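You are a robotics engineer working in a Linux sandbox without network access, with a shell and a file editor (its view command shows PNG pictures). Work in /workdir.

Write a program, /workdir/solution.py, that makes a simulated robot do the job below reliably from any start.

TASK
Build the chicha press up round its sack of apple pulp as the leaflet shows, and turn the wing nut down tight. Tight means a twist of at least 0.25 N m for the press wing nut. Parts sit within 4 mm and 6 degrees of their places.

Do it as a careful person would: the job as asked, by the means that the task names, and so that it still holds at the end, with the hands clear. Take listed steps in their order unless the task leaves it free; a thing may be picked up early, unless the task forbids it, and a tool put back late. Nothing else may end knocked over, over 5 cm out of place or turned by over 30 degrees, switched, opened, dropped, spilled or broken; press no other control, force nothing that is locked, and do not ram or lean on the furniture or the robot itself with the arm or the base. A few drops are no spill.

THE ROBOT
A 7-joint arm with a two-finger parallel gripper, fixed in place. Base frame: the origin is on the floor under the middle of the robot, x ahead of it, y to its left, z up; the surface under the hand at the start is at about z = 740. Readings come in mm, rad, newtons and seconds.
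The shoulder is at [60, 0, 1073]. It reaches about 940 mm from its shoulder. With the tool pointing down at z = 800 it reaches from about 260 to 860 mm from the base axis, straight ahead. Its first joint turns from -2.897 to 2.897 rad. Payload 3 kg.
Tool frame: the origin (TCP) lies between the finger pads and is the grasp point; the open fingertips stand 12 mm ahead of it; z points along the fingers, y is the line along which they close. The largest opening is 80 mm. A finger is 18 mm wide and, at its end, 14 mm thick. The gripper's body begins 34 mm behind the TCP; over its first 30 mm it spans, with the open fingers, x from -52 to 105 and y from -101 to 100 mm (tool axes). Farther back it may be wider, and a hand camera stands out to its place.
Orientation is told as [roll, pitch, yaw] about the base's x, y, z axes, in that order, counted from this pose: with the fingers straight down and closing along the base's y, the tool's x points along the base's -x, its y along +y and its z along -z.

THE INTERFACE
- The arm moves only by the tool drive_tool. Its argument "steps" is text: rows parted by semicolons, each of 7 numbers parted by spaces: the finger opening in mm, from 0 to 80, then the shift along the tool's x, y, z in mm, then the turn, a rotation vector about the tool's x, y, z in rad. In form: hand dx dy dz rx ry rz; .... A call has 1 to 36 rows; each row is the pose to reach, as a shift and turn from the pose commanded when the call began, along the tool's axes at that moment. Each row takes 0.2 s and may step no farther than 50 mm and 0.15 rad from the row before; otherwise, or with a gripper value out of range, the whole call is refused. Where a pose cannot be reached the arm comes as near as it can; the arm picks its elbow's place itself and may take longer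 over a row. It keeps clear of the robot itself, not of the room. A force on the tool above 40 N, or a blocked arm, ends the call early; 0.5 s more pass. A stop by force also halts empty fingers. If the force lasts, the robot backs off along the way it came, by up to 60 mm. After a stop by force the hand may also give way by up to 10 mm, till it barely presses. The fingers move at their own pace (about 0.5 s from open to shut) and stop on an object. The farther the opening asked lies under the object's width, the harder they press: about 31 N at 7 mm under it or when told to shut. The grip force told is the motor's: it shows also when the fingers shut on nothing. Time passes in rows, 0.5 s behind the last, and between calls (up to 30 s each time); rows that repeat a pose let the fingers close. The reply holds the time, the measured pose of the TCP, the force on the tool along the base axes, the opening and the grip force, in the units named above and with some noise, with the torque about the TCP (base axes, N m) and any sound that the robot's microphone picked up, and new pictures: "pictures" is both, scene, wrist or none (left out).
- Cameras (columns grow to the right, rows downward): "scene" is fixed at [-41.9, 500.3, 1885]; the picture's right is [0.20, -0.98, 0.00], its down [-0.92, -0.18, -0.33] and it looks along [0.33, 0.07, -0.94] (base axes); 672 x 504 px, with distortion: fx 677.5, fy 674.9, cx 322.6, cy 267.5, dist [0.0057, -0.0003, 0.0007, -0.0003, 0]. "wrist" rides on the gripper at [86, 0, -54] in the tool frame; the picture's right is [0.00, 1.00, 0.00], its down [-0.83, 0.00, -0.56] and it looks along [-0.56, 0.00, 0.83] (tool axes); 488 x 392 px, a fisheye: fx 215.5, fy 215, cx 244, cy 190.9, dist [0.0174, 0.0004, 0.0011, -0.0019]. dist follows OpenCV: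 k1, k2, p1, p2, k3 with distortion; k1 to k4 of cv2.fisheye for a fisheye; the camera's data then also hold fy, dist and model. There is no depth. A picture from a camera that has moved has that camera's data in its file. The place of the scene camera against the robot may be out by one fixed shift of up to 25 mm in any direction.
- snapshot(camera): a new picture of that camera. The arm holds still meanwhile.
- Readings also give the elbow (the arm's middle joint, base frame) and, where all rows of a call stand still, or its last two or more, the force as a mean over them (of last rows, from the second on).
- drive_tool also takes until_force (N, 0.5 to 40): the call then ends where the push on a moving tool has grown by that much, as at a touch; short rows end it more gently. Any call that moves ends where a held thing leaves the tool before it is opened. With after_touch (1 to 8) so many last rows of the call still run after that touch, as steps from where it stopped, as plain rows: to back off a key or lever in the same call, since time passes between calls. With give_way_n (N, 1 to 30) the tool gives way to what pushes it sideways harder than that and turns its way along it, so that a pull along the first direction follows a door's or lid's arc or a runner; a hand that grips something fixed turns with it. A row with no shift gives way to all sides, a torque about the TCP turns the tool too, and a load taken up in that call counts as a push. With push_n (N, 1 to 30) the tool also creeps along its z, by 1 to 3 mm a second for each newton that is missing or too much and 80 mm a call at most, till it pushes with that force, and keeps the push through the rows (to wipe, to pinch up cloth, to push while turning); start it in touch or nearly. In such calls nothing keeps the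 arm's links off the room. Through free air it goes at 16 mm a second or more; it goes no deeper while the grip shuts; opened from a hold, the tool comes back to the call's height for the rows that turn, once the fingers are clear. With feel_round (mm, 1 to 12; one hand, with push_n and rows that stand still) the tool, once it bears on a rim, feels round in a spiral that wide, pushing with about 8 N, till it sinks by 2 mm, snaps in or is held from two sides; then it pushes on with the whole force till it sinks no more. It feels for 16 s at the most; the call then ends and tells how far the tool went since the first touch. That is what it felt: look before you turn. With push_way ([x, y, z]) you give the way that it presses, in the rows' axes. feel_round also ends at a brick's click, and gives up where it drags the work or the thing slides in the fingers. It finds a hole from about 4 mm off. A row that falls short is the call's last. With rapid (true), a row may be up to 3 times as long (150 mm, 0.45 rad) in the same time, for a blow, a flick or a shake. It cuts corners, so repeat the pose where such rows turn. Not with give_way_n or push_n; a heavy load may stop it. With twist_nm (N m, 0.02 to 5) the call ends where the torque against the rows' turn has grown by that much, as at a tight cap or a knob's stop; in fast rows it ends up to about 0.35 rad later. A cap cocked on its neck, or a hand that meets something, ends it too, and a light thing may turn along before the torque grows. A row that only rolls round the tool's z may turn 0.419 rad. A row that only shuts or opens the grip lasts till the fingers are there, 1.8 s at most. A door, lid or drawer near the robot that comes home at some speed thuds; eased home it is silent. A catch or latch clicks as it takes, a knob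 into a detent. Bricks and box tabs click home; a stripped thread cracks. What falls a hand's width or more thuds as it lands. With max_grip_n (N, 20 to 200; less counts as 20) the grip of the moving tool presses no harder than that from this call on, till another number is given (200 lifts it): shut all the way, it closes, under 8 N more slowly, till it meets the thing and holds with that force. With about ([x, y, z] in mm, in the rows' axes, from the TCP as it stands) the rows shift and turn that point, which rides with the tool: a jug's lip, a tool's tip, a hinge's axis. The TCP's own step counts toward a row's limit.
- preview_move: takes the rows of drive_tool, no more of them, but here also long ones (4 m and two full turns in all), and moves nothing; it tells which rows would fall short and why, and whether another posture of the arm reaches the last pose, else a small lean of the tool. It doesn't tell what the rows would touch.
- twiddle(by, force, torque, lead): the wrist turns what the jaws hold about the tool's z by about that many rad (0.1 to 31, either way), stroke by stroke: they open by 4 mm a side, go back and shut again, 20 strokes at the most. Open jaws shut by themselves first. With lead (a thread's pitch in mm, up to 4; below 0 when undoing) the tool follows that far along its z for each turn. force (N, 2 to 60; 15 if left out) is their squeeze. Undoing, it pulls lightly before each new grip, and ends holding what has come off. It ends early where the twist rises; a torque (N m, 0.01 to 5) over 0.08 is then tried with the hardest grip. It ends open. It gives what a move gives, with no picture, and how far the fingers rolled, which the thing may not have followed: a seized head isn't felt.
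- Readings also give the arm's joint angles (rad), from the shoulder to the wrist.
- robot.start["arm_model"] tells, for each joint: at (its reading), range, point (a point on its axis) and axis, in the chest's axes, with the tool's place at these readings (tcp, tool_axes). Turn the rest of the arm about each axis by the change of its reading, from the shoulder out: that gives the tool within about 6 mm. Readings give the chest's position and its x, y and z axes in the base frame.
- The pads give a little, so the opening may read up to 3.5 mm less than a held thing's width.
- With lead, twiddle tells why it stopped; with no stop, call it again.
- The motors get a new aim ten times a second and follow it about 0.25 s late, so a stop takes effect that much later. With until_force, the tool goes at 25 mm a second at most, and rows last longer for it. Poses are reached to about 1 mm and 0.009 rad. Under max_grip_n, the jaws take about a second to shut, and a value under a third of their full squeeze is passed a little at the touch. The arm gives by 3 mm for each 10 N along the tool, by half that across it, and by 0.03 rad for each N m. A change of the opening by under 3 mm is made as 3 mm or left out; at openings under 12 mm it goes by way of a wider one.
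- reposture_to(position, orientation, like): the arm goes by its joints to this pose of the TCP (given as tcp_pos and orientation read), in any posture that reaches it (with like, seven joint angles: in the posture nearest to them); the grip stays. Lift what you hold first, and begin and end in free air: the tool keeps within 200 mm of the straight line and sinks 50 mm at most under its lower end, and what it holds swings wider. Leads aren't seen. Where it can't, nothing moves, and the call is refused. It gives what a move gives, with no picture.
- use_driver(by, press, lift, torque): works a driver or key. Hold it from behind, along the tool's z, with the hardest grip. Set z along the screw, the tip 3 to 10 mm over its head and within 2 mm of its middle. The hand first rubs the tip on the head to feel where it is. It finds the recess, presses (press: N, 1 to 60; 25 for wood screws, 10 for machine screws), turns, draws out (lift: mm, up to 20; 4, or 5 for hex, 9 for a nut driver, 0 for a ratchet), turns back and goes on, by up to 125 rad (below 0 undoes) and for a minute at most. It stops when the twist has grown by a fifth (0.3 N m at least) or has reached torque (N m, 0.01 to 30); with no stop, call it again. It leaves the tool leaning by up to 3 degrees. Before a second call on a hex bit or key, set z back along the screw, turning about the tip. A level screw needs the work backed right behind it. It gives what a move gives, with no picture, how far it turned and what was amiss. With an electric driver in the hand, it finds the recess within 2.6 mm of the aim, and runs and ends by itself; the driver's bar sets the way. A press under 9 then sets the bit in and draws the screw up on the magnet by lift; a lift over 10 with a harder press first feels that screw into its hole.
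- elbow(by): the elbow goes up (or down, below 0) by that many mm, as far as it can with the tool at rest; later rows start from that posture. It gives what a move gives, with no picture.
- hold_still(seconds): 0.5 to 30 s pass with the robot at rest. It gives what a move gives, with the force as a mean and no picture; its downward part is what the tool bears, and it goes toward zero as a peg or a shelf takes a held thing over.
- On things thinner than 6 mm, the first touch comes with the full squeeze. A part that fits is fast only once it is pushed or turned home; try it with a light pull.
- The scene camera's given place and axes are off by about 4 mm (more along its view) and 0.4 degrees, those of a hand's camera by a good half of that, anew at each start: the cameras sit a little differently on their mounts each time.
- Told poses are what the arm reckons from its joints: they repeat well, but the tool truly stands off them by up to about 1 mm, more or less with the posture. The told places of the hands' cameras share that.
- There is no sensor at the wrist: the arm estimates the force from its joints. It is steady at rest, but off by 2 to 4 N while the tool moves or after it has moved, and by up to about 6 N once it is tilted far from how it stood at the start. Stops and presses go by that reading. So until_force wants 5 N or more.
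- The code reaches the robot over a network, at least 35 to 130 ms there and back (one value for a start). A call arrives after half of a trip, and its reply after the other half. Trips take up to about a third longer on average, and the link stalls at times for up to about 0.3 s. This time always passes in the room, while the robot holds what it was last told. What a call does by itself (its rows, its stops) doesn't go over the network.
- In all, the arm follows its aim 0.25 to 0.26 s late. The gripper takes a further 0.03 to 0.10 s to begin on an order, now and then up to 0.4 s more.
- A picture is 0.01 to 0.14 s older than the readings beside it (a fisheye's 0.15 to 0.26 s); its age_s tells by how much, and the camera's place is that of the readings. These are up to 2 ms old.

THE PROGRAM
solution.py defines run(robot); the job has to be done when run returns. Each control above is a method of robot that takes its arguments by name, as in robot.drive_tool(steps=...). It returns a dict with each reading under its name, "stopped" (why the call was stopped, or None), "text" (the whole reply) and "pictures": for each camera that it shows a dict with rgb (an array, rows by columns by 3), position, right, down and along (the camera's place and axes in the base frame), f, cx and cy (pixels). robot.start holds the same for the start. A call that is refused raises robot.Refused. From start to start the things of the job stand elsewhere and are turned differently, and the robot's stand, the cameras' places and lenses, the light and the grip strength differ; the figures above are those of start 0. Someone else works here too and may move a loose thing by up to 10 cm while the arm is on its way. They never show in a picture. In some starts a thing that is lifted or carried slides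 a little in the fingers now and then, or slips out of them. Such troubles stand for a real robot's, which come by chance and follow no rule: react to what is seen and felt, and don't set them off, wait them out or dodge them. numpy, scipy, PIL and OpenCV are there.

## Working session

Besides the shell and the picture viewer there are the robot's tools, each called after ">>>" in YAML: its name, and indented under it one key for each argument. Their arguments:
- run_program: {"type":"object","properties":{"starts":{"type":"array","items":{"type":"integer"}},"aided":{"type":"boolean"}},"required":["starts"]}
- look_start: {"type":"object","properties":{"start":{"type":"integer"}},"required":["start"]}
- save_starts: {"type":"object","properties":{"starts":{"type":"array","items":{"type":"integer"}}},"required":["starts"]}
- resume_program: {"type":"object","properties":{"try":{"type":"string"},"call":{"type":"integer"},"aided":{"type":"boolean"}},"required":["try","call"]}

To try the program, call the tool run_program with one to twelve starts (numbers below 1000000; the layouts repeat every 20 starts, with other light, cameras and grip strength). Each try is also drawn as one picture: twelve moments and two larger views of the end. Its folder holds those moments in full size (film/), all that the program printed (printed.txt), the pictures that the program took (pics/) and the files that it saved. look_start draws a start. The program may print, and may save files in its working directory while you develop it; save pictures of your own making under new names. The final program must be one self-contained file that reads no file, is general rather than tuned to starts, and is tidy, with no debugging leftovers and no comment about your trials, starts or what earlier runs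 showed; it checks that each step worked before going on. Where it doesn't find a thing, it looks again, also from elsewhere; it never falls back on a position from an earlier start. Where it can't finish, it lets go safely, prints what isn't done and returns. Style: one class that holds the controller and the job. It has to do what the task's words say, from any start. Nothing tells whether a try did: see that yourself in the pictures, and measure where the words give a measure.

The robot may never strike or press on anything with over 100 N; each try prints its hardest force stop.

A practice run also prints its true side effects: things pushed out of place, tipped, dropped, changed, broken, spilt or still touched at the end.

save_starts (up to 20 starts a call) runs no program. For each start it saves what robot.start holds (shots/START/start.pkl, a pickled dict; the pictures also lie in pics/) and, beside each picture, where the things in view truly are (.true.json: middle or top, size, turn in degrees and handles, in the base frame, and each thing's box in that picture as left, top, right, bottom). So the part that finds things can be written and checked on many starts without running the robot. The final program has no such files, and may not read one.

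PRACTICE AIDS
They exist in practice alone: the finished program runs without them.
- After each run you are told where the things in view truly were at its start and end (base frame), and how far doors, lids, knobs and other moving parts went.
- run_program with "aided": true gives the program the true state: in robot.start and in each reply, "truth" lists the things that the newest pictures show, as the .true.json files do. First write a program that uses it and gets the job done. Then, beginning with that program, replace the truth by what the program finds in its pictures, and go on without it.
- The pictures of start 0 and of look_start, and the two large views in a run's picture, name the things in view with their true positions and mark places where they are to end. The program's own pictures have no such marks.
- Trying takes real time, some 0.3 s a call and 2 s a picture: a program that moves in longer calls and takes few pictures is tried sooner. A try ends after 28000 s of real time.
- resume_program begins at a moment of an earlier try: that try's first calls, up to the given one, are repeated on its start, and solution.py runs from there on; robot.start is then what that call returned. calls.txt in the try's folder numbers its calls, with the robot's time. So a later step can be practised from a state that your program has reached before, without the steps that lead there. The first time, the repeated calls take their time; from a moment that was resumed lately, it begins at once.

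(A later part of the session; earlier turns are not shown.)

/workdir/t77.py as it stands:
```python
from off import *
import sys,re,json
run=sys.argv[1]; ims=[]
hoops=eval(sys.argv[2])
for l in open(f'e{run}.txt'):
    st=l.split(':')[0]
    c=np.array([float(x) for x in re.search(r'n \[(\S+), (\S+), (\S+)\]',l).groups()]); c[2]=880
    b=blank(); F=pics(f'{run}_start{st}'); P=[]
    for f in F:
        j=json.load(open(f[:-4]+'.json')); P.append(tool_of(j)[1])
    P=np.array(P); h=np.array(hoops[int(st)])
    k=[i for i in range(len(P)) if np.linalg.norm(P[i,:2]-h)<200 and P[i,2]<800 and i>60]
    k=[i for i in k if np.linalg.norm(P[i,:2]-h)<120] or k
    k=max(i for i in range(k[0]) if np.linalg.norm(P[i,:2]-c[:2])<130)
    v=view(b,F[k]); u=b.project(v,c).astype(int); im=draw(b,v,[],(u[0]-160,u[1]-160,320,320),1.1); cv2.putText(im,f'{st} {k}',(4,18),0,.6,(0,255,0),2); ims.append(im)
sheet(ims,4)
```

View /workdir/v/a.png

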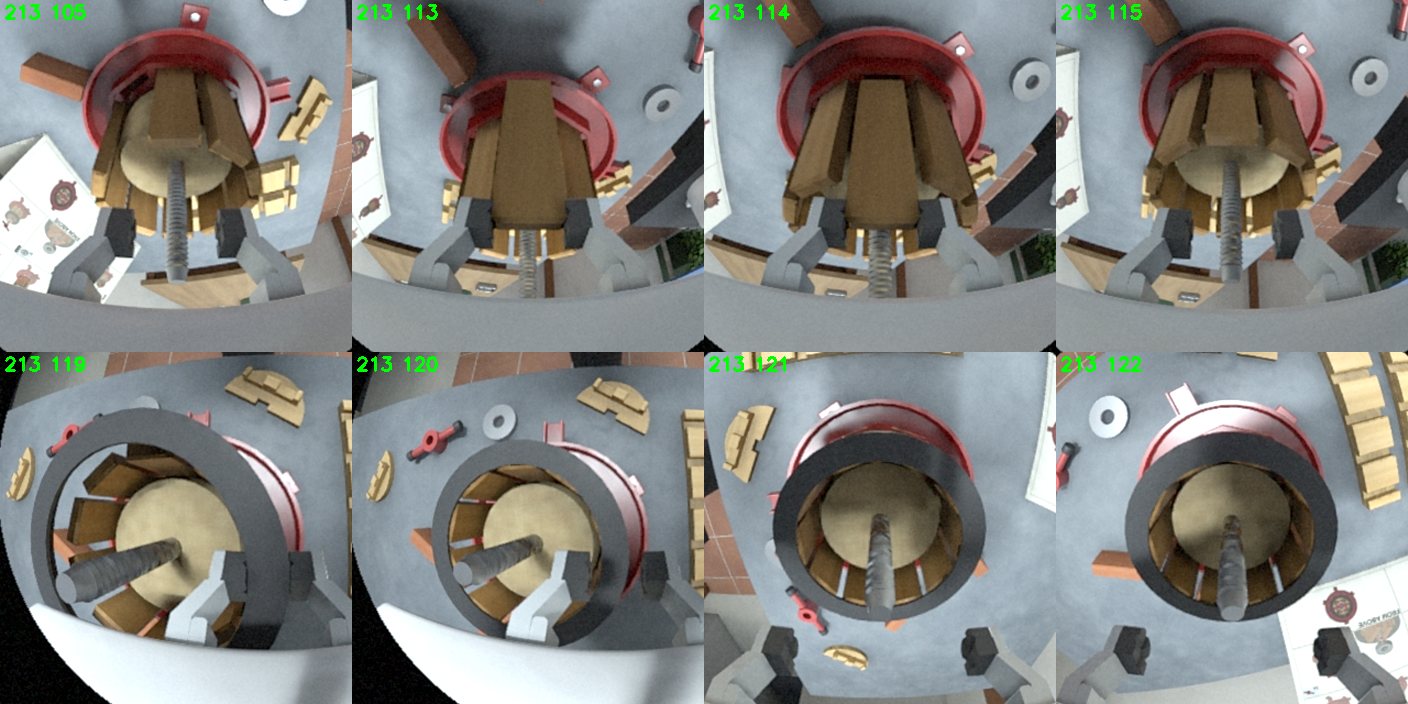

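>>> run_program:
  starts: [301,302,303,305,306,309,315,318,328,333,334,340]

```text
start 301: the program ran to its end; ended at 1374 s after 661 calls; force stops 0; side effects: none; picture: runs/039_start301/film.png
truly, at the start (base frame, mm): oak stave middle [371.0, 574.0, 797.0], turned 6.0 degrees; oak stave middle [395.0, 154.0, 797.0], turned 130.0 degrees; oak stave middle [428.0, 592.0, 797.0], turned 7.0 degrees; oak stave middle [509.0, 371.0, 797.0], turned 28.0 degrees; oak stave middle [434.0, 285.0, 797.0], turned 88.0 degrees; oak stave middle [619.0, 561.0, 797.0], turned -51.0 degrees; oak stave middle [398.0, 328.0, 797.0], turned 69.0 degrees; oak stave middle [341.0, 475.0, 797.0], turned -91.0 degrees; oak stave middle [678.0, 346.0, 797.0], turned 172.0 degrees; oak stave middle [731.0, 570.0, 797.0], turned -57.0 degrees; iron hoop middle [674.0, -149.0, 749.0], turned 128.0 degrees; half plate middle [471.0, 44.0, 755.0], turned 43.0 degrees; press block middle [788.0, 203.0, 762.0], turned 113.0 degrees; half plate middle [435.0, -152.0, 755.0], turned -82.0 degrees; press block middle [356.0, -135.0, 762.0], turned -161.0 degrees; thrust washer middle [622.0, 30.0, 746.0], turned 13.0 degrees
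truly, at the end (base frame, mm): oak stave middle [644.0, 220.0, 847.0], turned -90.0 degrees; oak stave middle [528.0, 183.0, 847.0], turned -54.0 degrees; oak stave middle [632.0, 257.0, 847.0], turned -54.0 degrees; oak stave middle [560.0, 280.0, 847.0], turned 18.0 degrees; oak stave middle [631.0, 182.0, 847.0], turned 54.0 degrees; oak stave middle [529.0, 257.0, 847.0], turned 54.0 degrees; oak stave middle [600.0, 280.0, 847.0], turned 162.0 degrees; oak stave middle [517.0, 220.0, 847.0], turned -90.0 degrees; iron hoop middle [580.0, 221.0, 898.0], turned 175.0 degrees; half plate middle [552.0, 221.0, 880.0], turned 90.0 degrees; press block middle [580.0, 242.0, 911.0], turned -90.0 degrees; half plate middle [609.0, 221.0, 880.0], turned -90.0 degrees; press block middle [581.0, 200.0, 911.0], turned 90.0 degrees; thrust washer middle [580.0, 220.0, 940.0], turned -46.0 degrees; press wing nut middle [580.0, 220.0, 960.0], turned -122.0 degrees; stave rack middle [550.0, 420.0, 753.0], turned -90.0 degrees
Trying again: the arm did not get to its goal (stopped in row 24: the held thing left the tool; the commanded pose is now the measured one).
Trying again: the arm did not get to its goal (stopped in row 9: the held thing left the tool; the commanded pose is now the measured one).
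The wing nut is tight. All parts are in place.

start 302: the program ran to its end; ended at 1189 s after 608 calls; force stops 0; side effects: none; picture: runs/039_start302/film.png
truly, at the start (base frame, mm): oak stave middle [407.0, 426.0, 797.0], turned -151.0 degrees; oak stave middle [404.0, 532.0, 797.0], turned 60.0 degrees; oak stave middle [564.0, 597.0, 797.0], turned 146.0 degrees; oak stave middle [645.0, 352.0, 797.0], turned 169.0 degrees; oak stave middle [699.0, 339.0, 797.0], turned 126.0 degrees; oak stave middle [586.0, 354.0, 797.0], turned 155.0 degrees; oak stave middle [412.0, 343.0, 797.0], turned -57.0 degrees; oak stave middle [770.0, 496.0, 797.0], turned 149.0 degrees; oak stave middle [498.0, 354.0, 797.0], turned -26.0 degrees; oak stave middle [698.0, 570.0, 797.0], turned 93.0 degrees; iron hoop middle [863.0, -137.0, 749.0], turned 116.0 degrees; half plate middle [553.0, -108.0, 755.0], turned 99.0 degrees; press block middle [474.0, 116.0, 762.0], turned 129.0 degrees; half plate middle [506.0, -246.0, 755.0], turned 150.0 degrees; press block middle [801.0, 231.0, 762.0], turned 137.0 degrees; thrust washer middle [759.0, 50.0, 746.0], turned 83.0 degrees
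truly, at the end (base frame, mm): oak stave middle [579.0, 257.0, 847.0], turned 54.0 degrees; oak stave middle [610.0, 160.0, 847.0], turned 162.0 degrees; oak stave middle [611.0, 280.0, 847.0], turned -162.0 degrees; oak stave middle [682.0, 257.0, 847.0], turned 126.0 degrees; oak stave middle [567.0, 220.0, 847.0], turned 90.0 degrees; oak stave middle [693.0, 220.0, 847.0], turned 90.0 degrees; oak stave middle [578.0, 183.0, 847.0], turned 126.0 degrees; iron hoop middle [629.0, 220.0, 898.0], turned -149.0 degrees; half plate middle [603.0, 220.0, 880.0], turned 90.0 degrees; press block middle [631.0, 242.0, 911.0], turned -90.0 degrees; half plate middle [658.0, 220.0, 880.0], turned -90.0 degrees; press block middle [630.0, 200.0, 911.0], turned 90.0 degrees; thrust washer middle [630.0, 221.0, 940.0], turned 10.0 degrees; press wing nut middle [630.0, 220.0, 960.0], turned 56.0 degrees; stave rack middle [600.0, 420.0, 753.0], turned -90.0 degrees; stave rack middle [600.0, 510.0, 753.0], turned -90.0 degrees
Trying again: the nut is not where it was.
The wing nut is tight. All parts are in place.

start 303: the program ran to its end; ended at 1389 s after 727 calls; force stops 0; side effects: none; picture: runs/039_start303/film.png
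truly, at the start (base frame, mm): oak stave middle [271.0, 569.0, 797.0], turned 157.0 degrees; oak stave middle [424.0, 367.0, 797.0], turned -166.0 degrees; oak stave middle [642.0, 562.0, 797.0], turned -4.0 degrees; oak stave middle [256.0, 492.0, 797.0], turned 133.0 degrees; oak stave middle [637.0, 398.0, 797.0], turned 19.0 degrees; oak stave middle [254.0, 357.0, 797.0], turned 106.0 degrees; oak stave middle [240.0, 294.0, 797.0], turned -81.0 degrees; oak stave middle [265.0, 534.0, 797.0], turned 3.0 degrees; oak stave middle [334.0, 369.0, 797.0], turned -162.0 degrees; oak stave middle [406.0, 567.0, 797.0], turned 173.0 degrees; iron hoop middle [475.0, -158.0, 749.0], turned -79.0 degrees; half plate middle [464.0, 70.0, 755.0], turned -26.0 degrees; press block middle [693.0, -26.0, 762.0], turned 163.0 degrees; half plate middle [295.0, -238.0, 755.0], turned 84.0 degrees; press block middle [604.0, 98.0, 762.0], turned 138.0 degrees; thrust washer middle [321.0, 289.0, 746.0], turned 4.0 degrees
truly, at the end (base frame, mm): oak stave middle [460.0, 281.0, 847.0], turned 18.0 degrees; oak stave middle [429.0, 182.0, 847.0], turned -54.0 degrees; oak stave middle [428.0, 257.0, 847.0], turned 54.0 degrees; oak stave middle [532.0, 257.0, 847.0], turned 126.0 degrees; oak stave middle [543.0, 220.0, 847.0], turned 90.0 degrees; oak stave middle [460.0, 160.0, 847.0], turned -18.0 degrees; oak stave middle [500.0, 280.0, 847.0], turned 162.0 degrees; oak stave middle [416.0, 220.0, 847.0], turned 90.0 degrees; iron hoop middle [480.0, 220.0, 899.0], turned -43.0 degrees; half plate middle [452.0, 220.0, 880.0], turned 90.0 degrees; press block middle [481.0, 200.0, 911.0], turned -90.0 degrees; half plate middle [508.0, 220.0, 880.0], turned -90.0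 degrees; press block middle [479.0, 241.0, 911.0], turned 90.0 degrees; thrust washer middle [479.0, 219.0, 940.0], turned 138.0 degrees; press wing nut middle [480.0, 220.0, 960.0], turned -118.0 degrees; stave rack middle [450.0, 420.0, 753.0], turned -90.0 degrees
Trying again: the arm did not get to its goal (stopped in row 16: the held thing left the tool; the commanded pose is now the measured one).
The wing nut is tight. All parts are in place.

start 305: the program ran to its end; ended at 1249 s after 616 calls; force stops 0; side effects: none; picture: runs/039_start305/film.png
truly, at the start (base frame, mm): oak stave middle [3.0, 535.0, 797.0], turned -21.0 degrees; oak stave middle [102.0, 406.0, 797.0], turned 118.0 degrees; oak stave middle [239.0, 462.0, 797.0], turned -124.0 degrees; oak stave middle [386.0, 593.0, 797.0], turned 138.0 degrees; oak stave middle [49.0, 486.0, 797.0], turned 47.0 degrees; oak stave middle [415.0, 551.0, 797.0], turned 123.0 degrees; oak stave middle [191.0, 420.0, 797.0], turned 125.0 degrees; oak stave middle [137.0, 713.0, 756.0], turned 139.0 degrees; oak stave middle [70.0, 592.0, 797.0], turned -73.0 degrees; oak stave middle [288.0, 728.0, 797.0], turned 46.0 degrees; iron hoop middle [769.0, 357.0, 749.0], turned 24.0 degrees; half plate middle [554.0, 300.0, 755.0], turned 136.0 degrees; press block middle [645.0, 499.0, 762.0], turned 151.0 degrees; half plate middle [675.0, 5.0, 755.0], turned 134.0 degrees; press block middle [567.0, 429.0, 762.0], turned -135.0 degrees; thrust washer middle [367.0, 230.0, 746.0], turned -69.0 degrees
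truly, at the end (base frame, mm): oak stave middle [459.0, 434.0, 847.0], turned -81.0 degrees; oak stave middle [406.0, 487.0, 847.0], turned 171.0 degrees; oak stave middle [351.0, 379.0, 847.0], turned -44.0 degrees; oak stave middle [339.0, 454.0, 847.0], turned -117.0 degrees; oak stave middle [441.0, 470.0, 847.0], turned -45.0 degrees; oak stave middle [386.0, 361.0, 847.0], turned -9.0 degrees; oak stave middle [333.0, 414.0, 847.0], turned -81.0 degrees; iron hoop middle [397.0, 424.0, 898.0], turned -124.0 degrees; half plate middle [376.0, 404.0, 880.0], turned 135.0 degrees; press block middle [410.0, 409.0, 911.0], turned 135.0 degrees; half plate middle [416.0, 444.0, 880.0], turned -45.0 degrees; press block middle [381.0, 439.0, 911.0], turned -45.0 degrees; thrust washer middle [396.0, 425.0, 940.0], turned 116.0 degrees; press wing nut middle [396.0, 424.0, 960.0], turned -99.0 degrees; stave rack middle [233.0, 544.0, 753.0], turned -45.0 degrees; stave rack middle [170.0, 608.0, 753.0], turned -45.0 degrees
The wing nut is tight. All parts are in place.

start 306: the program ran to its end; ended at 1093 s after 568 calls; force stops 0; side effects: none; picture: runs/039_start306/film.png
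truly, at the start (base frame, mm): oak stave middle [466.0, 398.0, 797.0], turned -61.0 degrees; oak stave middle [674.0, 379.0, 797.0], turned -68.0 degrees; oak stave middle [466.0, 610.0, 797.0], turned -171.0 degrees; oak stave middle [659.0, 158.0, 797.0], turned 170.0 degrees; oak stave middle [647.0, 130.0, 797.0], turned -5.0 degrees; oak stave middle [370.0, 302.0, 797.0], turned 59.0 degrees; oak stave middle [384.0, 517.0, 797.0], turned -179.0 degrees; oak stave middle [724.0, 302.0, 797.0], turned -152.0 degrees; oak stave middle [396.0, 622.0, 797.0], turned -69.0 degrees; oak stave middle [718.0, 340.0, 797.0], turned -32.0 degrees; iron hoop middle [647.0, -194.0, 749.0], turned -167.0 degrees; half plate middle [464.0, 45.0, 755.0], turned -89.0 degrees; press block middle [800.0, 299.0, 762.0], turned -114.0 degrees; half plate middle [403.0, -115.0, 755.0], turned 79.0 degrees; press block middle [628.0, -33.0, 762.0], turned -11.0 degrees; thrust washer middle [642.0, 69.0, 746.0], turned -39.0 degrees
truly, at the end (base frame, mm): oak stave middle [529.0, 307.0, 847.0], turned -126.0 degrees; oak stave middle [560.0, 210.0, 847.0], turned 163.0 degrees; oak stave middle [560.0, 330.0, 847.0], turned 18.0 degrees; oak stave middle [631.0, 233.0, 847.0], turned 54.0 degrees; oak stave middle [516.0, 270.0, 847.0], turned 90.0 degrees; oak stave middle [529.0, 232.0, 847.0], turned 126.0 degrees; oak stave middle [600.0, 210.0, 847.0], turned 18.0 degrees; iron hoop middle [579.0, 270.0, 898.0], turned 63.0 degrees; half plate middle [552.0, 270.0, 880.0], turned 90.0 degrees; press block middle [580.0, 291.0, 911.0], turned 90.0 degrees; half plate middle [608.0, 270.0, 880.0], turned -90.0 degrees; press block middle [581.0, 249.0, 911.0], turned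 90.0 degrees; thrust washer middle [580.0, 269.0, 940.0], turned 83.0 degrees; press wing nut middle [580.0, 270.0, 960.0], turned -122.0 degrees; stave rack middle [550.0, 470.0, 753.0], turned -90.0 degrees; stave rack middle [550.0, 560.0, 753.0], turned -90.0 degrees
The wing nut is tight. All parts are in place.

start 309: the program ran to its end; ended at 1382 s after 670 calls; force stops 0; side effects: none; picture: runs/039_start309/film.png
truly, at the start (base frame, mm): oak stave middle [353.0, -404.0, 784.0], turned -90.0 degrees; oak stave middle [443.0, -456.0, 797.0], turned 51.0 degrees; oak stave middle [374.0, -309.0, 797.0], turned 146.0 degrees; oak stave middle [555.0, -339.0, 797.0], turned 159.0 degrees; oak stave middle [640.0, -682.0, 797.0], turned 116.0 degrees; oak stave middle [436.0, -660.0, 797.0], turned 96.0 degrees; oak stave middle [439.0, -352.0, 797.0], turned 3.0 degrees; oak stave middle [691.0, -569.0, 797.0], turned 86.0 degrees; oak stave middle [464.0, -531.0, 797.0], turned 92.0 degrees; oak stave middle [409.0, -378.0, 745.0], turned -155.0 degrees; iron hoop middle [-136.0, -607.0, 749.0], turned 78.0 degrees; half plate middle [200.0, -381.0, 755.0], turned -175.0 degrees; press block middle [300.0, -688.0, 762.0], turned -99.0 degrees; half plate middle [94.0, -587.0, 755.0], turned 88.0 degrees; press block middle [185.0, -697.0, 762.0], turned -62.0 degrees; thrust washer middle [21.0, -371.0, 746.0], turned 44.0 degrees
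truly, at the end (base frame, mm): oak stave middle [259.0, -511.0, 847.0], turned -108.0 degrees; oak stave middle [380.0, -510.0, 847.0], turned 108.0 degrees; oak stave middle [282.0, -581.0, 847.0], turned -36.0 degrees; oak stave middle [357.0, -479.0, 847.0], turned 143.0 degrees; oak stave middle [320.0, -466.0, 847.0], turned -180.0 degrees; oak stave middle [357.0, -581.0, 847.0], turned -144.0 degrees; oak stave middle [320.0, -594.0, 847.0], turned -180.0 degrees; oak stave middle [282.0, -479.0, 847.0], turned 37.0 degrees; oak stave middle [380.0, -550.0, 847.0], turned 72.0 degrees; iron hoop middle [320.0, -529.0, 898.0], turned 108.0 degrees; half plate middle [320.0, -502.0, 880.0], turned 0.0 degrees; press block middle [299.0, -531.0, 911.0], turned 1.0 degrees; half plate middle [321.0, -558.0, 880.0], turned 180.0 degrees; press block middle [341.0, -530.0, 911.0], turned 0.0 degrees; thrust washer middle [321.0, -530.0, 940.0], turned -167.0 degrees; press wing nut middle [320.0, -530.0, 960.0], turned 150.0 degrees
Trying again: the plate is not where it was.
The wing nut is tight. All parts are in place.

start 315: the program ran to its end; ended at 1194 s after 570 calls; force stops 0; side effects: none; picture: runs/039_start315/film.png
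truly, at the start (base frame, mm): oak stave middle [286.0, 677.0, 797.0], turned 104.0 degrees; oak stave middle [506.0, 559.0, 797.0], turned 174.0 degrees; oak stave middle [647.0, 257.0, 797.0], turned 62.0 degrees; oak stave middle [612.0, 680.0, 797.0], turned 96.0 degrees; oak stave middle [619.0, 526.0, 797.0], turned 24.0 degrees; oak stave middle [375.0, 401.0, 797.0], turned 110.0 degrees; oak stave middle [281.0, 329.0, 797.0], turned -59.0 degrees; oak stave middle [352.0, 705.0, 797.0], turned -180.0 degrees; oak stave middle [282.0, 608.0, 797.0], turned -173.0 degrees; oak stave middle [599.0, 633.0, 797.0], turned 58.0 degrees; iron hoop middle [605.0, -84.0, 749.0], turned 43.0 degrees; half plate middle [364.0, 162.0, 755.0], turned 118.0 degrees; press block middle [592.0, 245.0, 762.0], turned 177.0 degrees; half plate middle [292.0, -32.0, 755.0], turned -79.0 degrees; press block middle [520.0, 144.0, 762.0], turned -112.0 degrees; thrust washer middle [727.0, 222.0, 746.0], turned -127.0 degrees
truly, at the end (base frame, mm): oak stave middle [500.0, 259.0, 847.0], turned -162.0 degrees; oak stave middle [544.0, 320.0, 847.0], turned -90.0 degrees; oak stave middle [500.0, 380.0, 847.0], turned 162.0 degrees; oak stave middle [429.0, 282.0, 847.0], turned 126.0 degrees; oak stave middle [460.0, 380.0, 847.0], turned 18.0 degrees; oak stave middle [531.0, 357.0, 847.0], turned 126.0 degrees; oak stave middle [460.0, 260.0, 847.0], turned 162.0 degrees; oak stave middle [417.0, 320.0, 847.0], turned 90.0 degrees; oak stave middle [429.0, 357.0, 847.0], turned -126.0 degrees; iron hoop middle [480.0, 322.0, 899.0], turned 80.0 degrees; half plate middle [452.0, 320.0, 880.0], turned 90.0 degrees; press block middle [480.0, 341.0, 911.0], turned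 90.0 degrees; half plate middle [509.0, 320.0, 880.0], turned -90.0 degrees; press block middle [479.0, 300.0, 911.0], turned -90.0 degrees; thrust washer middle [481.0, 320.0, 940.0], turned 53.0 degrees; press wing nut middle [480.0, 320.0, 960.0], turned 70.0 degrees
The wing nut is tight. All parts are in place.

start 318: the program ran to its end; ended at 1204 s after 585 calls; force stops 1, the hardest at 40 N; side effects: none; picture: runs/039_start318/film.png
truly, at the start (base frame, mm): oak stave middle [322.0, 330.0, 797.0], turned 162.0 degrees; oak stave middle [638.0, 668.0, 797.0], turned -98.0 degrees; oak stave middle [581.0, 666.0, 797.0], turned 34.0 degrees; oak stave middle [340.0, 583.0, 797.0], turned 51.0 degrees; oak stave middle [347.0, 528.0, 797.0], turned 144.0 degrees; oak stave middle [399.0, 267.0, 797.0], turned -74.0 degrees; oak stave middle [313.0, 441.0, 797.0], turned 84.0 degrees; oak stave middle [341.0, 683.0, 797.0], turned -116.0 degrees; oak stave middle [415.0, 430.0, 797.0], turned -145.0 degrees; oak stave middle [669.0, 480.0, 797.0], turned -120.0 degrees; iron hoop middle [579.0, 6.0, 749.0], turned -95.0 degrees; half plate middle [378.0, 134.0, 755.0], turned -45.0 degrees; press block middle [713.0, 54.0, 762.0], turned -25.0 degrees; half plate middle [347.0, -66.0, 755.0], turned -51.0 degrees; press block middle [742.0, 296.0, 762.0], turned -110.0 degrees; thrust washer middle [586.0, 146.0, 746.0], turned -115.0 degrees
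truly, at the end (base frame, mm): oak stave middle [581.0, 357.0, 847.0], turned -54.0 degrees; oak stave middle [511.0, 259.0, 847.0], turned -18.0 degrees; oak stave middle [479.0, 283.0, 847.0], turned 126.0 degrees; oak stave middle [466.0, 320.0, 847.0], turned -91.0 degrees; oak stave middle [479.0, 357.0, 847.0], turned 54.0 degrees; oak stave middle [510.0, 380.0, 847.0], turned 18.0 degrees; oak stave middle [582.0, 282.0, 848.0], turned -126.0 degrees; oak stave middle [550.0, 380.0, 847.0], turned 162.0 degrees; oak stave middle [594.0, 320.0, 848.0], turned 91.0 degrees; iron hoop middle [530.0, 319.0, 899.0], turned -9.0 degrees; half plate middle [502.0, 320.0, 880.0], turned 90.0 degrees; press block middle [529.0, 299.0, 911.0], turned -90.0 degrees; half plate middle [558.0, 320.0, 880.0], turned -90.0 degrees; press block middle [529.0, 341.0, 911.0], turned -90.0 degrees; thrust washer middle [530.0, 319.0, 940.0], turned -108.0 degrees; press wing nut middle [530.0, 320.0, 960.0], turned -109.0 degrees
The wing nut is tight. All parts are in place.

start 328: the program ran to its end; ended at 1250 s after 612 calls; force stops 0; side effects: none; picture: runs/039_start328/film.png
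truly, at the start (base frame, mm): oak stave middle [238.0, 519.0, 797.0], turned -82.0 degrees; oak stave middle [378.0, 761.0, 797.0], turned 3.0 degrees; oak stave middle [266.0, 339.0, 797.0], turned -51.0 degrees; oak stave middle [37.0, 542.0, 797.0], turned 85.0 degrees; oak stave middle [380.0, 665.0, 797.0], turned 93.0 degrees; oak stave middle [284.0, 772.0, 797.0], turned -129.0 degrees; oak stave middle [323.0, 804.0, 797.0], turned 16.0 degrees; oak stave middle [154.0, 420.0, 797.0], turned 169.0 degrees; oak stave middle [59.0, 653.0, 797.0], turned 42.0 degrees; oak stave middle [134.0, 725.0, 797.0], turned 148.0 degrees; iron hoop middle [698.0, 242.0, 749.0], turned 39.0 degrees; half plate middle [475.0, 185.0, 755.0], turned 36.0 degrees; press block middle [626.0, 545.0, 762.0], turned 141.0 degrees; half plate middle [571.0, 111.0, 755.0], turned -55.0 degrees; press block middle [636.0, 408.0, 762.0], turned 71.0 degrees; thrust washer middle [301.0, 397.0, 746.0], turned -82.0 degrees
truly, at the end (base frame, mm): oak stave middle [459.0, 505.0, 847.0], turned 99.0 degrees; oak stave middle [406.0, 558.0, 847.0], turned 170.0 degrees; oak stave middle [333.0, 485.0, 847.0], turned -81.0 degrees; oak stave middle [351.0, 450.0, 847.0], turned -45.0 degrees; oak stave middle [441.0, 540.0, 847.0], turned 135.0 degrees; oak stave middle [386.0, 432.0, 847.0], turned -9.0 degrees; iron hoop middle [396.0, 493.0, 899.0], turned 107.0 degrees; half plate middle [377.0, 476.0, 880.0], turned 135.0 degrees; press block middle [382.0, 510.0, 911.0], turned -45.0 degrees; half plate middle [416.0, 515.0, 880.0], turned -45.0 degrees; press block middle [411.0, 481.0, 911.0], turned -45.0 degrees; thrust washer middle [397.0, 496.0, 940.0], turned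 62.0 degrees; press wing nut middle [396.0, 495.0, 960.0], turned 88.0 degrees; stave rack middle [233.0, 615.0, 753.0], turned -45.0 degrees; stave rack middle [170.0, 679.0, 753.0], turned -45.0 degrees; leaflet middle [481.0, 868.0, 873.0], turned -46.0 degrees
Trying again: the washer is not where it was.
The wing nut is tight. All parts are in place.

start 333: the program ran to its end; ended at 1705 s after 843 calls; force stops 0; side effects: none; picture: runs/039_start333/film.png
truly, at the start (base frame, mm): oak stave middle [701.0, 191.0, 797.0], turned 136.0 degrees; oak stave middle [360.0, -112.0, 809.0], turned -53.0 degrees; oak stave middle [383.0, 102.0, 753.0], turned 69.0 degrees; oak stave middle [319.0, 301.0, 797.0], turned 16.0 degrees; oak stave middle [497.0, -225.0, 745.0], turned -177.0 degrees; oak stave middle [298.0, -41.0, 797.0], turned 39.0 degrees; oak stave middle [460.0, 350.0, 797.0], turned 26.0 degrees; oak stave middle [640.0, 18.0, 797.0], turned -103.0 degrees; oak stave middle [588.0, 79.0, 797.0], turned -68.0 degrees; oak stave middle [694.0, -43.0, 797.0], turned 76.0 degrees; iron hoop middle [618.0, -439.0, 749.0], turned 84.0 degrees; half plate middle [350.0, 53.0, 755.0], turned 58.0 degrees; press block middle [652.0, -124.0, 762.0], turned -135.0 degrees; half plate middle [449.0, -410.0, 755.0], turned -36.0 degrees; press block middle [561.0, -236.0, 762.0], turned -31.0 degrees; thrust washer middle [370.0, -129.0, 746.0], turned -48.0 degrees
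truly, at the end (base frame, mm): oak stave middle [582.0, -67.0, 847.0], turned -126.0 degrees; oak stave middle [581.0, 7.0, 847.0], turned -54.0 degrees; oak stave middle [510.0, -91.0, 847.0], turned -18.0 degrees; oak stave middle [466.0, -30.0, 847.0], turned -90.0 degrees; oak stave middle [550.0, -91.0, 847.0], turned 18.0 degrees; oak stave middle [593.0, -30.0, 847.0], turned 90.0 degrees; oak stave middle [479.0, 8.0, 847.0], turned -126.0 degrees; oak stave middle [510.0, 30.0, 847.0], turned 18.0 degrees; oak stave middle [478.0, -68.0, 847.0], turned 126.0 degrees; iron hoop middle [529.0, -29.0, 898.0], turned -97.0 degrees; half plate middle [558.0, -30.0, 880.0], turned -90.0 degrees; press block middle [530.0, -51.0, 911.0], turned 90.0 degrees; half plate middle [502.0, -30.0, 880.0], turned 90.0 degrees; press block middle [530.0, -9.0, 911.0], turned 90.0 degrees; thrust washer middle [530.0, -31.0, 940.0], turned 32.0 degrees; press wing nut middle [530.0, -30.0, 960.0], turned 33.0 degrees
Trying again: the arm did not get to its goal (stopped in row 10: the held thing left the tool; the commanded pose is now the measured one).
Trying again: the plate is not where it was.
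Trying again: the arm did not get to its goal (stopped in row 18: the held thing left the tool; the commanded pose is now the measured one).
Trying again: the arm did not get to its goal (stopped in row 8: the held thing left the tool; the commanded pose is now the measured one).
Trying again: the nut did not get through (stopped in row 5: the held thing left the tool; the commanded pose is now the measured one).
The wing nut is tight. All parts are in place.

start 334: the program ran to its end; ended at 1375 s after 659 calls; force stops 0; side effects: none; picture: runs/039_start334/film.png
truly, at the start (base frame, mm): oak stave middle [402.0, 243.0, 797.0], turned -93.0 degrees; oak stave middle [510.0, 561.0, 797.0], turned -101.0 degrees; oak stave middle [216.0, 524.0, 797.0], turned 134.0 degrees; oak stave middle [564.0, 494.0, 797.0], turned 16.0 degrees; oak stave middle [421.0, 653.0, 797.0], turned 117.0 degrees; oak stave middle [444.0, 461.0, 797.0], turned -118.0 degrees; oak stave middle [347.0, 423.0, 777.0], turned 47.0 degrees; oak stave middle [375.0, 400.0, 774.0], turned -121.0 degrees; oak stave middle [589.0, 552.0, 797.0], turned 162.0 degrees; oak stave middle [614.0, 465.0, 797.0], turned -42.0 degrees; iron hoop middle [861.0, 168.0, 749.0], turned -37.0 degrees; half plate middle [543.0, 160.0, 755.0], turned -161.0 degrees; press block middle [680.0, 422.0, 762.0], turned 143.0 degrees; half plate middle [733.0, -63.0, 755.0], turned -27.0 degrees; press block middle [620.0, 18.0, 762.0], turned -103.0 degrees; thrust washer middle [438.0, 237.0, 746.0], turned -42.0 degrees
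truly, at the end (base frame, mm): oak stave middle [582.0, 398.0, 847.0], turned 135.0 degrees; oak stave middle [474.0, 344.0, 847.0], turned 99.0 degrees; oak stave middle [528.0, 291.0, 847.0], turned -9.0 degrees; oak stave middle [492.0, 308.0, 847.0], turned 135.0 degrees; oak stave middle [594.0, 325.0, 847.0], turned 63.0 degrees; oak stave middle [566.0, 297.0, 847.0], turned -153.0 degrees; oak stave middle [600.0, 363.0, 847.0], turned -81.0 degrees; iron hoop middle [537.0, 353.0, 898.0], turned -136.0 degrees; half plate middle [518.0, 334.0, 880.0], turned 135.0 degrees; press block middle [523.0, 369.0, 911.0], turned 135.0 degrees; half plate middle [558.0, 374.0, 880.0], turned -46.0 degrees; press block middle [552.0, 339.0, 911.0], turned -45.0 degrees; thrust washer middle [538.0, 355.0, 940.0], turned -135.0 degrees; press wing nut middle [537.0, 354.0, 960.0], turned -108.0 degrees; stave rack middle [375.0, 474.0, 753.0], turned -45.0 degrees; stave rack middle [311.0, 537.0, 753.0], turned -45.0 degrees
Trying again: the fingers did not close on the stave.
Trying again: the hoop is not where it was.
The wing nut is tight. All parts are in place.

start 340: the program ran to its end; ended at 1190 s after 590 calls; force stops 1, the hardest at 40 N; side effects: none; picture: runs/039_start340/film.png
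truly, at the start (base frame, mm): oak stave middle [205.0, 477.0, 797.0], turned -48.0 degrees; oak stave middle [403.0, 654.0, 797.0], turned -103.0 degrees; oak stave middle [273.0, 801.0, 797.0], turned -46.0 degrees; oak stave middle [312.0, 705.0, 797.0], turned -132.0 degrees; oak stave middle [433.0, 579.0, 797.0], turned -78.0 degrees; oak stave middle [226.0, 760.0, 797.0], turned 136.0 degrees; oak stave middle [167.0, 357.0, 797.0], turned 107.0 degrees; oak stave middle [369.0, 690.0, 797.0], turned -172.0 degrees; oak stave middle [172.0, 428.0, 757.0], turned 44.0 degrees; oak stave middle [157.0, 839.0, 797.0], turned -129.0 degrees; iron hoop middle [692.0, 358.0, 749.0], turned 15.0 degrees; half plate middle [300.0, 341.0, 755.0], turned -81.0 degrees; press block middle [545.0, 474.0, 762.0], turned -73.0 degrees; half plate middle [392.0, 191.0, 755.0], turned 124.0 degrees; press block middle [420.0, 410.0, 762.0], turned 161.0 degrees; thrust washer middle [188.0, 418.0, 746.0], turned 127.0 degrees
truly, at the end (base frame, mm): oak stave middle [268.0, 524.0, 847.0], turned 63.0 degrees; oak stave middle [335.0, 558.0, 847.0], turned -9.0 degrees; oak stave middle [315.0, 432.0, 847.0], turned -9.0 degrees; oak stave middle [263.0, 485.0, 847.0], turned 99.0 degrees; oak stave middle [281.0, 450.0, 847.0], turned 135.0 degrees; oak stave middle [388.0, 505.0, 847.0], turned -80.0 degrees; oak stave middle [370.0, 540.0, 847.0], turned -45.0 degrees; oak stave middle [354.0, 438.0, 847.0], turned 27.0 degrees; iron hoop middle [324.0, 495.0, 898.0], turned -50.0 degrees; half plate middle [345.0, 515.0, 880.0], turned -45.0 degrees; press block middle [340.0, 480.0, 911.0], turned 135.0 degrees; half plate middle [305.0, 476.0, 880.0], turned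 136.0 degrees; press block middle [310.0, 509.0, 911.0], turned 135.0 degrees; thrust washer middle [325.0, 495.0, 940.0], turned -132.0 degrees; press wing nut middle [325.0, 495.0, 960.0], turned -83.0 degrees; stave rack middle [162.0, 615.0, 753.0], turned -45.0 degrees
The wing nut is tight. All parts are in place.
```

```bash
cd /workdir && export OMP_NUM_THREADS=1 OPENBLAS_NUM_THREADS=1 && cat > e039.txt <<'E'
301: s [644, 220, 847] -90; s [528, 183, 847] -54; s [632, 257, 847] -54; s [560, 280, 847] 18; s [631, 182, 847] 54; s [529, 257, 847] 54; s [600, 280, 847] 162; s [517, 220, 847] -90; h [580, 221, 898] 175; p [552, 221, 880] 90; b [580, 242, 911] -90; p [609, 221, 880] -90; b [581, 200, 911] 90; w [580, 220, 940] -46; n [580, 220, 960] -122
302: s [579, 257, 847] 54; s [610, 160, 847] 162; s [611, 280, 847] -162; s [682, 257, 847] 126; s [567, 220, 847] 90; s [693, 220, 847] 90; s [578, 183, 847] 126; h [629, 220, 898] -149; p [603, 220, 880] 90; b [631, 242, 911] -90; p [658, 220, 880] -90; b [630, 200, 911] 90; w [630, 221, 940] 10; n [630, 220, 960] 56
303: s [460, 281, 847] 18; s [429, 182, 847] -54; s [428, 257, 847] 54; s [532, 257, 847] 126; s [543, 220, 847] 90; s [460, 160, 847] -18; s [500, 280, 847] 162; s [416, 220, 847] 90; h [480, 220, 899] -43; p [452, 220, 880] 90; b [481, 200, 911] -90; p [508, 220, 880] -90; b [479, 241, 911] 90; w [479, 219, 940] 138; n [480, 220, 960] -118
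305: s [459, 434, 847] -81; s [406, 487, 847] 171; s [351, 379, 847] -44; s [339, 454, 847] -117; s [441, 470, 847] -45; s [386, 361, 847] -9; s [333, 414, 847] -81; h [397, 424, 898] -124; p [376, 404, 880] 135; b [410, 409, 911] 135; p [416, 444, 880] -45; b [381, 439, 911] -45; w [396, 425, 940] 116; n [396, 424, 960] -99
306: s [529, 307, 847] -126; s [560, 210, 847] 163; s [560, 330, 847] 18; s [631, 233, 847] 54; s [516, 270, 847] 90; s [529, 232, 847] 126; s [600, 210, 847] 18; h [579, 270, 898] 63; p [552, 270, 880] 90; b [580, 291, 911] 90; p [608, 270, 880] -90; b [581, 249, 911] 90; w [580, 269, 940] 83; n [580, 270, 960] -122
309: s [259, -511, 847] -108; s [380, -510, 847] 108; s [282, -581, 847] -36; s [357, -479, 847] 143; s [320, -466, 847] -180; s [357, -581, 847] -144; s [320, -594, 847] -180; s [282, -479, 847] 37; s [380, -550, 847] 72; h [320, -529, 898] 108; p [320, -502, 880] 0; b [299, -531, 911] 1; p [321, -558, 880] 180; b [341, -530, 911] 0; w [321, -530, 940] -167; n [320, -530, 960] 150
315: s [500, 259, 847] -162; s [544, 320, 847] -90; s [500, 380, 847] 162; s [429, 282, 847] 126; s [460, 380, 847] 18; s [531, 357, 847] 126; s [460, 260, 847] 162; s [417, 320, 847] 90; s [429, 357, 847] -126; h [480, 322, 899] 80; p [452, 320, 880] 90; b [480, 341, 911] 90; p [509, 320, 880] -90; b [479, 300, 911] -90; w [481, 320, 940] 53; n [480, 320, 960] 70
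318: s [581, 357, 847] -54; s [511, 259, 847] -18; s [479, 283, 847] 126; s [466, 320, 847] -91; s [479, 357, 847] 54; s [510, 380, 847] 18; s [582, 282, 848] -126; s [550, 380, 847] 162; s [594, 320, 848] 91; h [530, 319, 899] -9; p [502, 320, 880] 90; b [529, 299, 911] -90; p [558, 320, 880] -90; b [529, 341, 911] -90; w [530, 319, 940] -108; n [530, 320, 960] -109
328: s [459, 505, 847] 99; s [406, 558, 847] 170; s [333, 485, 847] -81; s [351, 450, 847] -45; s [441, 540, 847] 135; s [386, 432, 847] -9; h [396, 493, 899] 107; p [377, 476, 880] 135; b [382, 510, 911] -45; p [416, 515, 880] -45; b [411, 481, 911] -45; w [397, 496, 940] 62; n [396, 495, 960] 88
333: s [582, -67, 847] -126; s [581, 7, 847] -54; s [510, -91, 847] -18; s [466, -30, 847] -90; s [550, -91, 847] 18; s [593, -30, 847] 90; s [479, 8, 847] -126; s [510, 30, 847] 18; s [478, -68, 847] 126; h [529, -29, 898] -97; p [558, -30, 880] -90; b [530, -51, 911] 90; p [502, -30, 880] 90; b [530, -9, 911] 90; w [530, -31, 940] 32; n [530, -30, 960] 33
334: s [582, 398, 847] 135; s [474, 344, 847] 99; s [528, 291, 847] -9; s [492, 308, 847] 135; s [594, 325, 847] 63; s [566, 297, 847] -153; s [600, 363, 847] -81; h [537, 353, 898] -136; p [518, 334, 880] 135; b [523, 369, 911] 135; p [558, 374, 880] -46; b [552, 339, 911] -45; w [538, 355, 940] -135; n [537, 354, 960] -108
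340: s [268, 524, 847] 63; s [335, 558, 847] -9; s [315, 432, 847] -9; s [263, 485, 847] 99; s [281, 450, 847] 135; s [388, 505, 847] -80; s [370, 540, 847] -45; s [354, 438, 847] 27; h [324, 495, 898] -50; p [345, 515, 880] -45; b [340, 480, 911] 135; p [305, 476, 880] 136; b [310, 509, 911] 135; w [325, 495, 940] -132; n [325, 495, 960] -83
E
python chk.py e039.txt
python t77.py 039 "{301:(674,-149),302:(863,-137),303:(475,-158),305:(769,357),306:(647,-194),309:(-136,-607),315:(605,-84),318:(579,6),328:(698,242),333:(618,-439),334:(861,168),340:(692,358)}"
```

```text
301 8 staves listed {'s': (0.9, 0), 'h': (1.1, 0), 'p': (1.4, 0), 'b': (1.4, 0), 'w': (0.0, 0), 'n': (0.0, 0)}
302 7 staves listed {'s': (0.9, 0), 'h': (1.1, 0), 'p': (1.0, 0), 'b': (1.4, 0), 'w': (1.0, 0), 'n': (0.0, 0)}
303 8 staves listed {'s': (0.9, 0), 'h': (0.5, 0), 'p': (0.0, 0), 'b': (1.4, 0), 'w': (1.4, 0), 'n': (0.0, 0)}
305 7 staves listed {'s': (1.3, 1), 'h': (1.1, 0), 'p': (0.3, 0), 'b': (0.9, 0), 'w': (1.0, 0), 'n': (0.0, 0)}
306 7 staves listed {'s': (0.9, 1), 'h': (1.1, 0), 'p': (0.0, 0), 'b': (1.0, 0), 'w': (1.0, 0), 'n': (0.0, 0)}
309 9 staves listed {'s': (1.0, 1), 'h': (1.1, 0), 'p': (1.0, 0), 'b': (1.0, 1), 'w': (1.0, 0), 'n': (0.0, 0)}
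315 9 staves listed {'s': (0.9, 0), 'h': (2.1, 0), 'p': (1.0, 0), 'b': (1.4, 0), 'w': (1.0, 0), 'n': (0.0, 0)}
318 9 staves listed {'s': (1.0, 1), 'h': (1.1, 0), 'p': (0.0, 0), 'b': (1.0, 0), 'w': (1.0, 0), 'n': (0.0, 0)}
328 6 staves listed {'s': (0.6, 1), 'h': (2.1, 0), 'p': (1.1, 0), 'b': (0.9, 0), 'w': (1.4, 0), 'n': (0.0, 0)}
333 9 staves listed {'s': (1.0, 0), 'h': (1.5, 0), 'p': (0.0, 0), 'b': (0.0, 0), 'w': (1.0, 0), 'n': (0.0, 0)}
334 7 staves listed {'s': (1.2, 0), 'h': (1.1, 0), 'p': (1.2, 1), 'b': (0.9, 0), 'w': (1.4, 0), 'n': (0.0, 0)}
340 8 staves listed {'s': (1.0, 1), 'h': (1.1, 0), 'p': (0.8, 1), 'b': (0.9, 0), 'w': (0.0, 0), 'n': (0.0, 0)}
```

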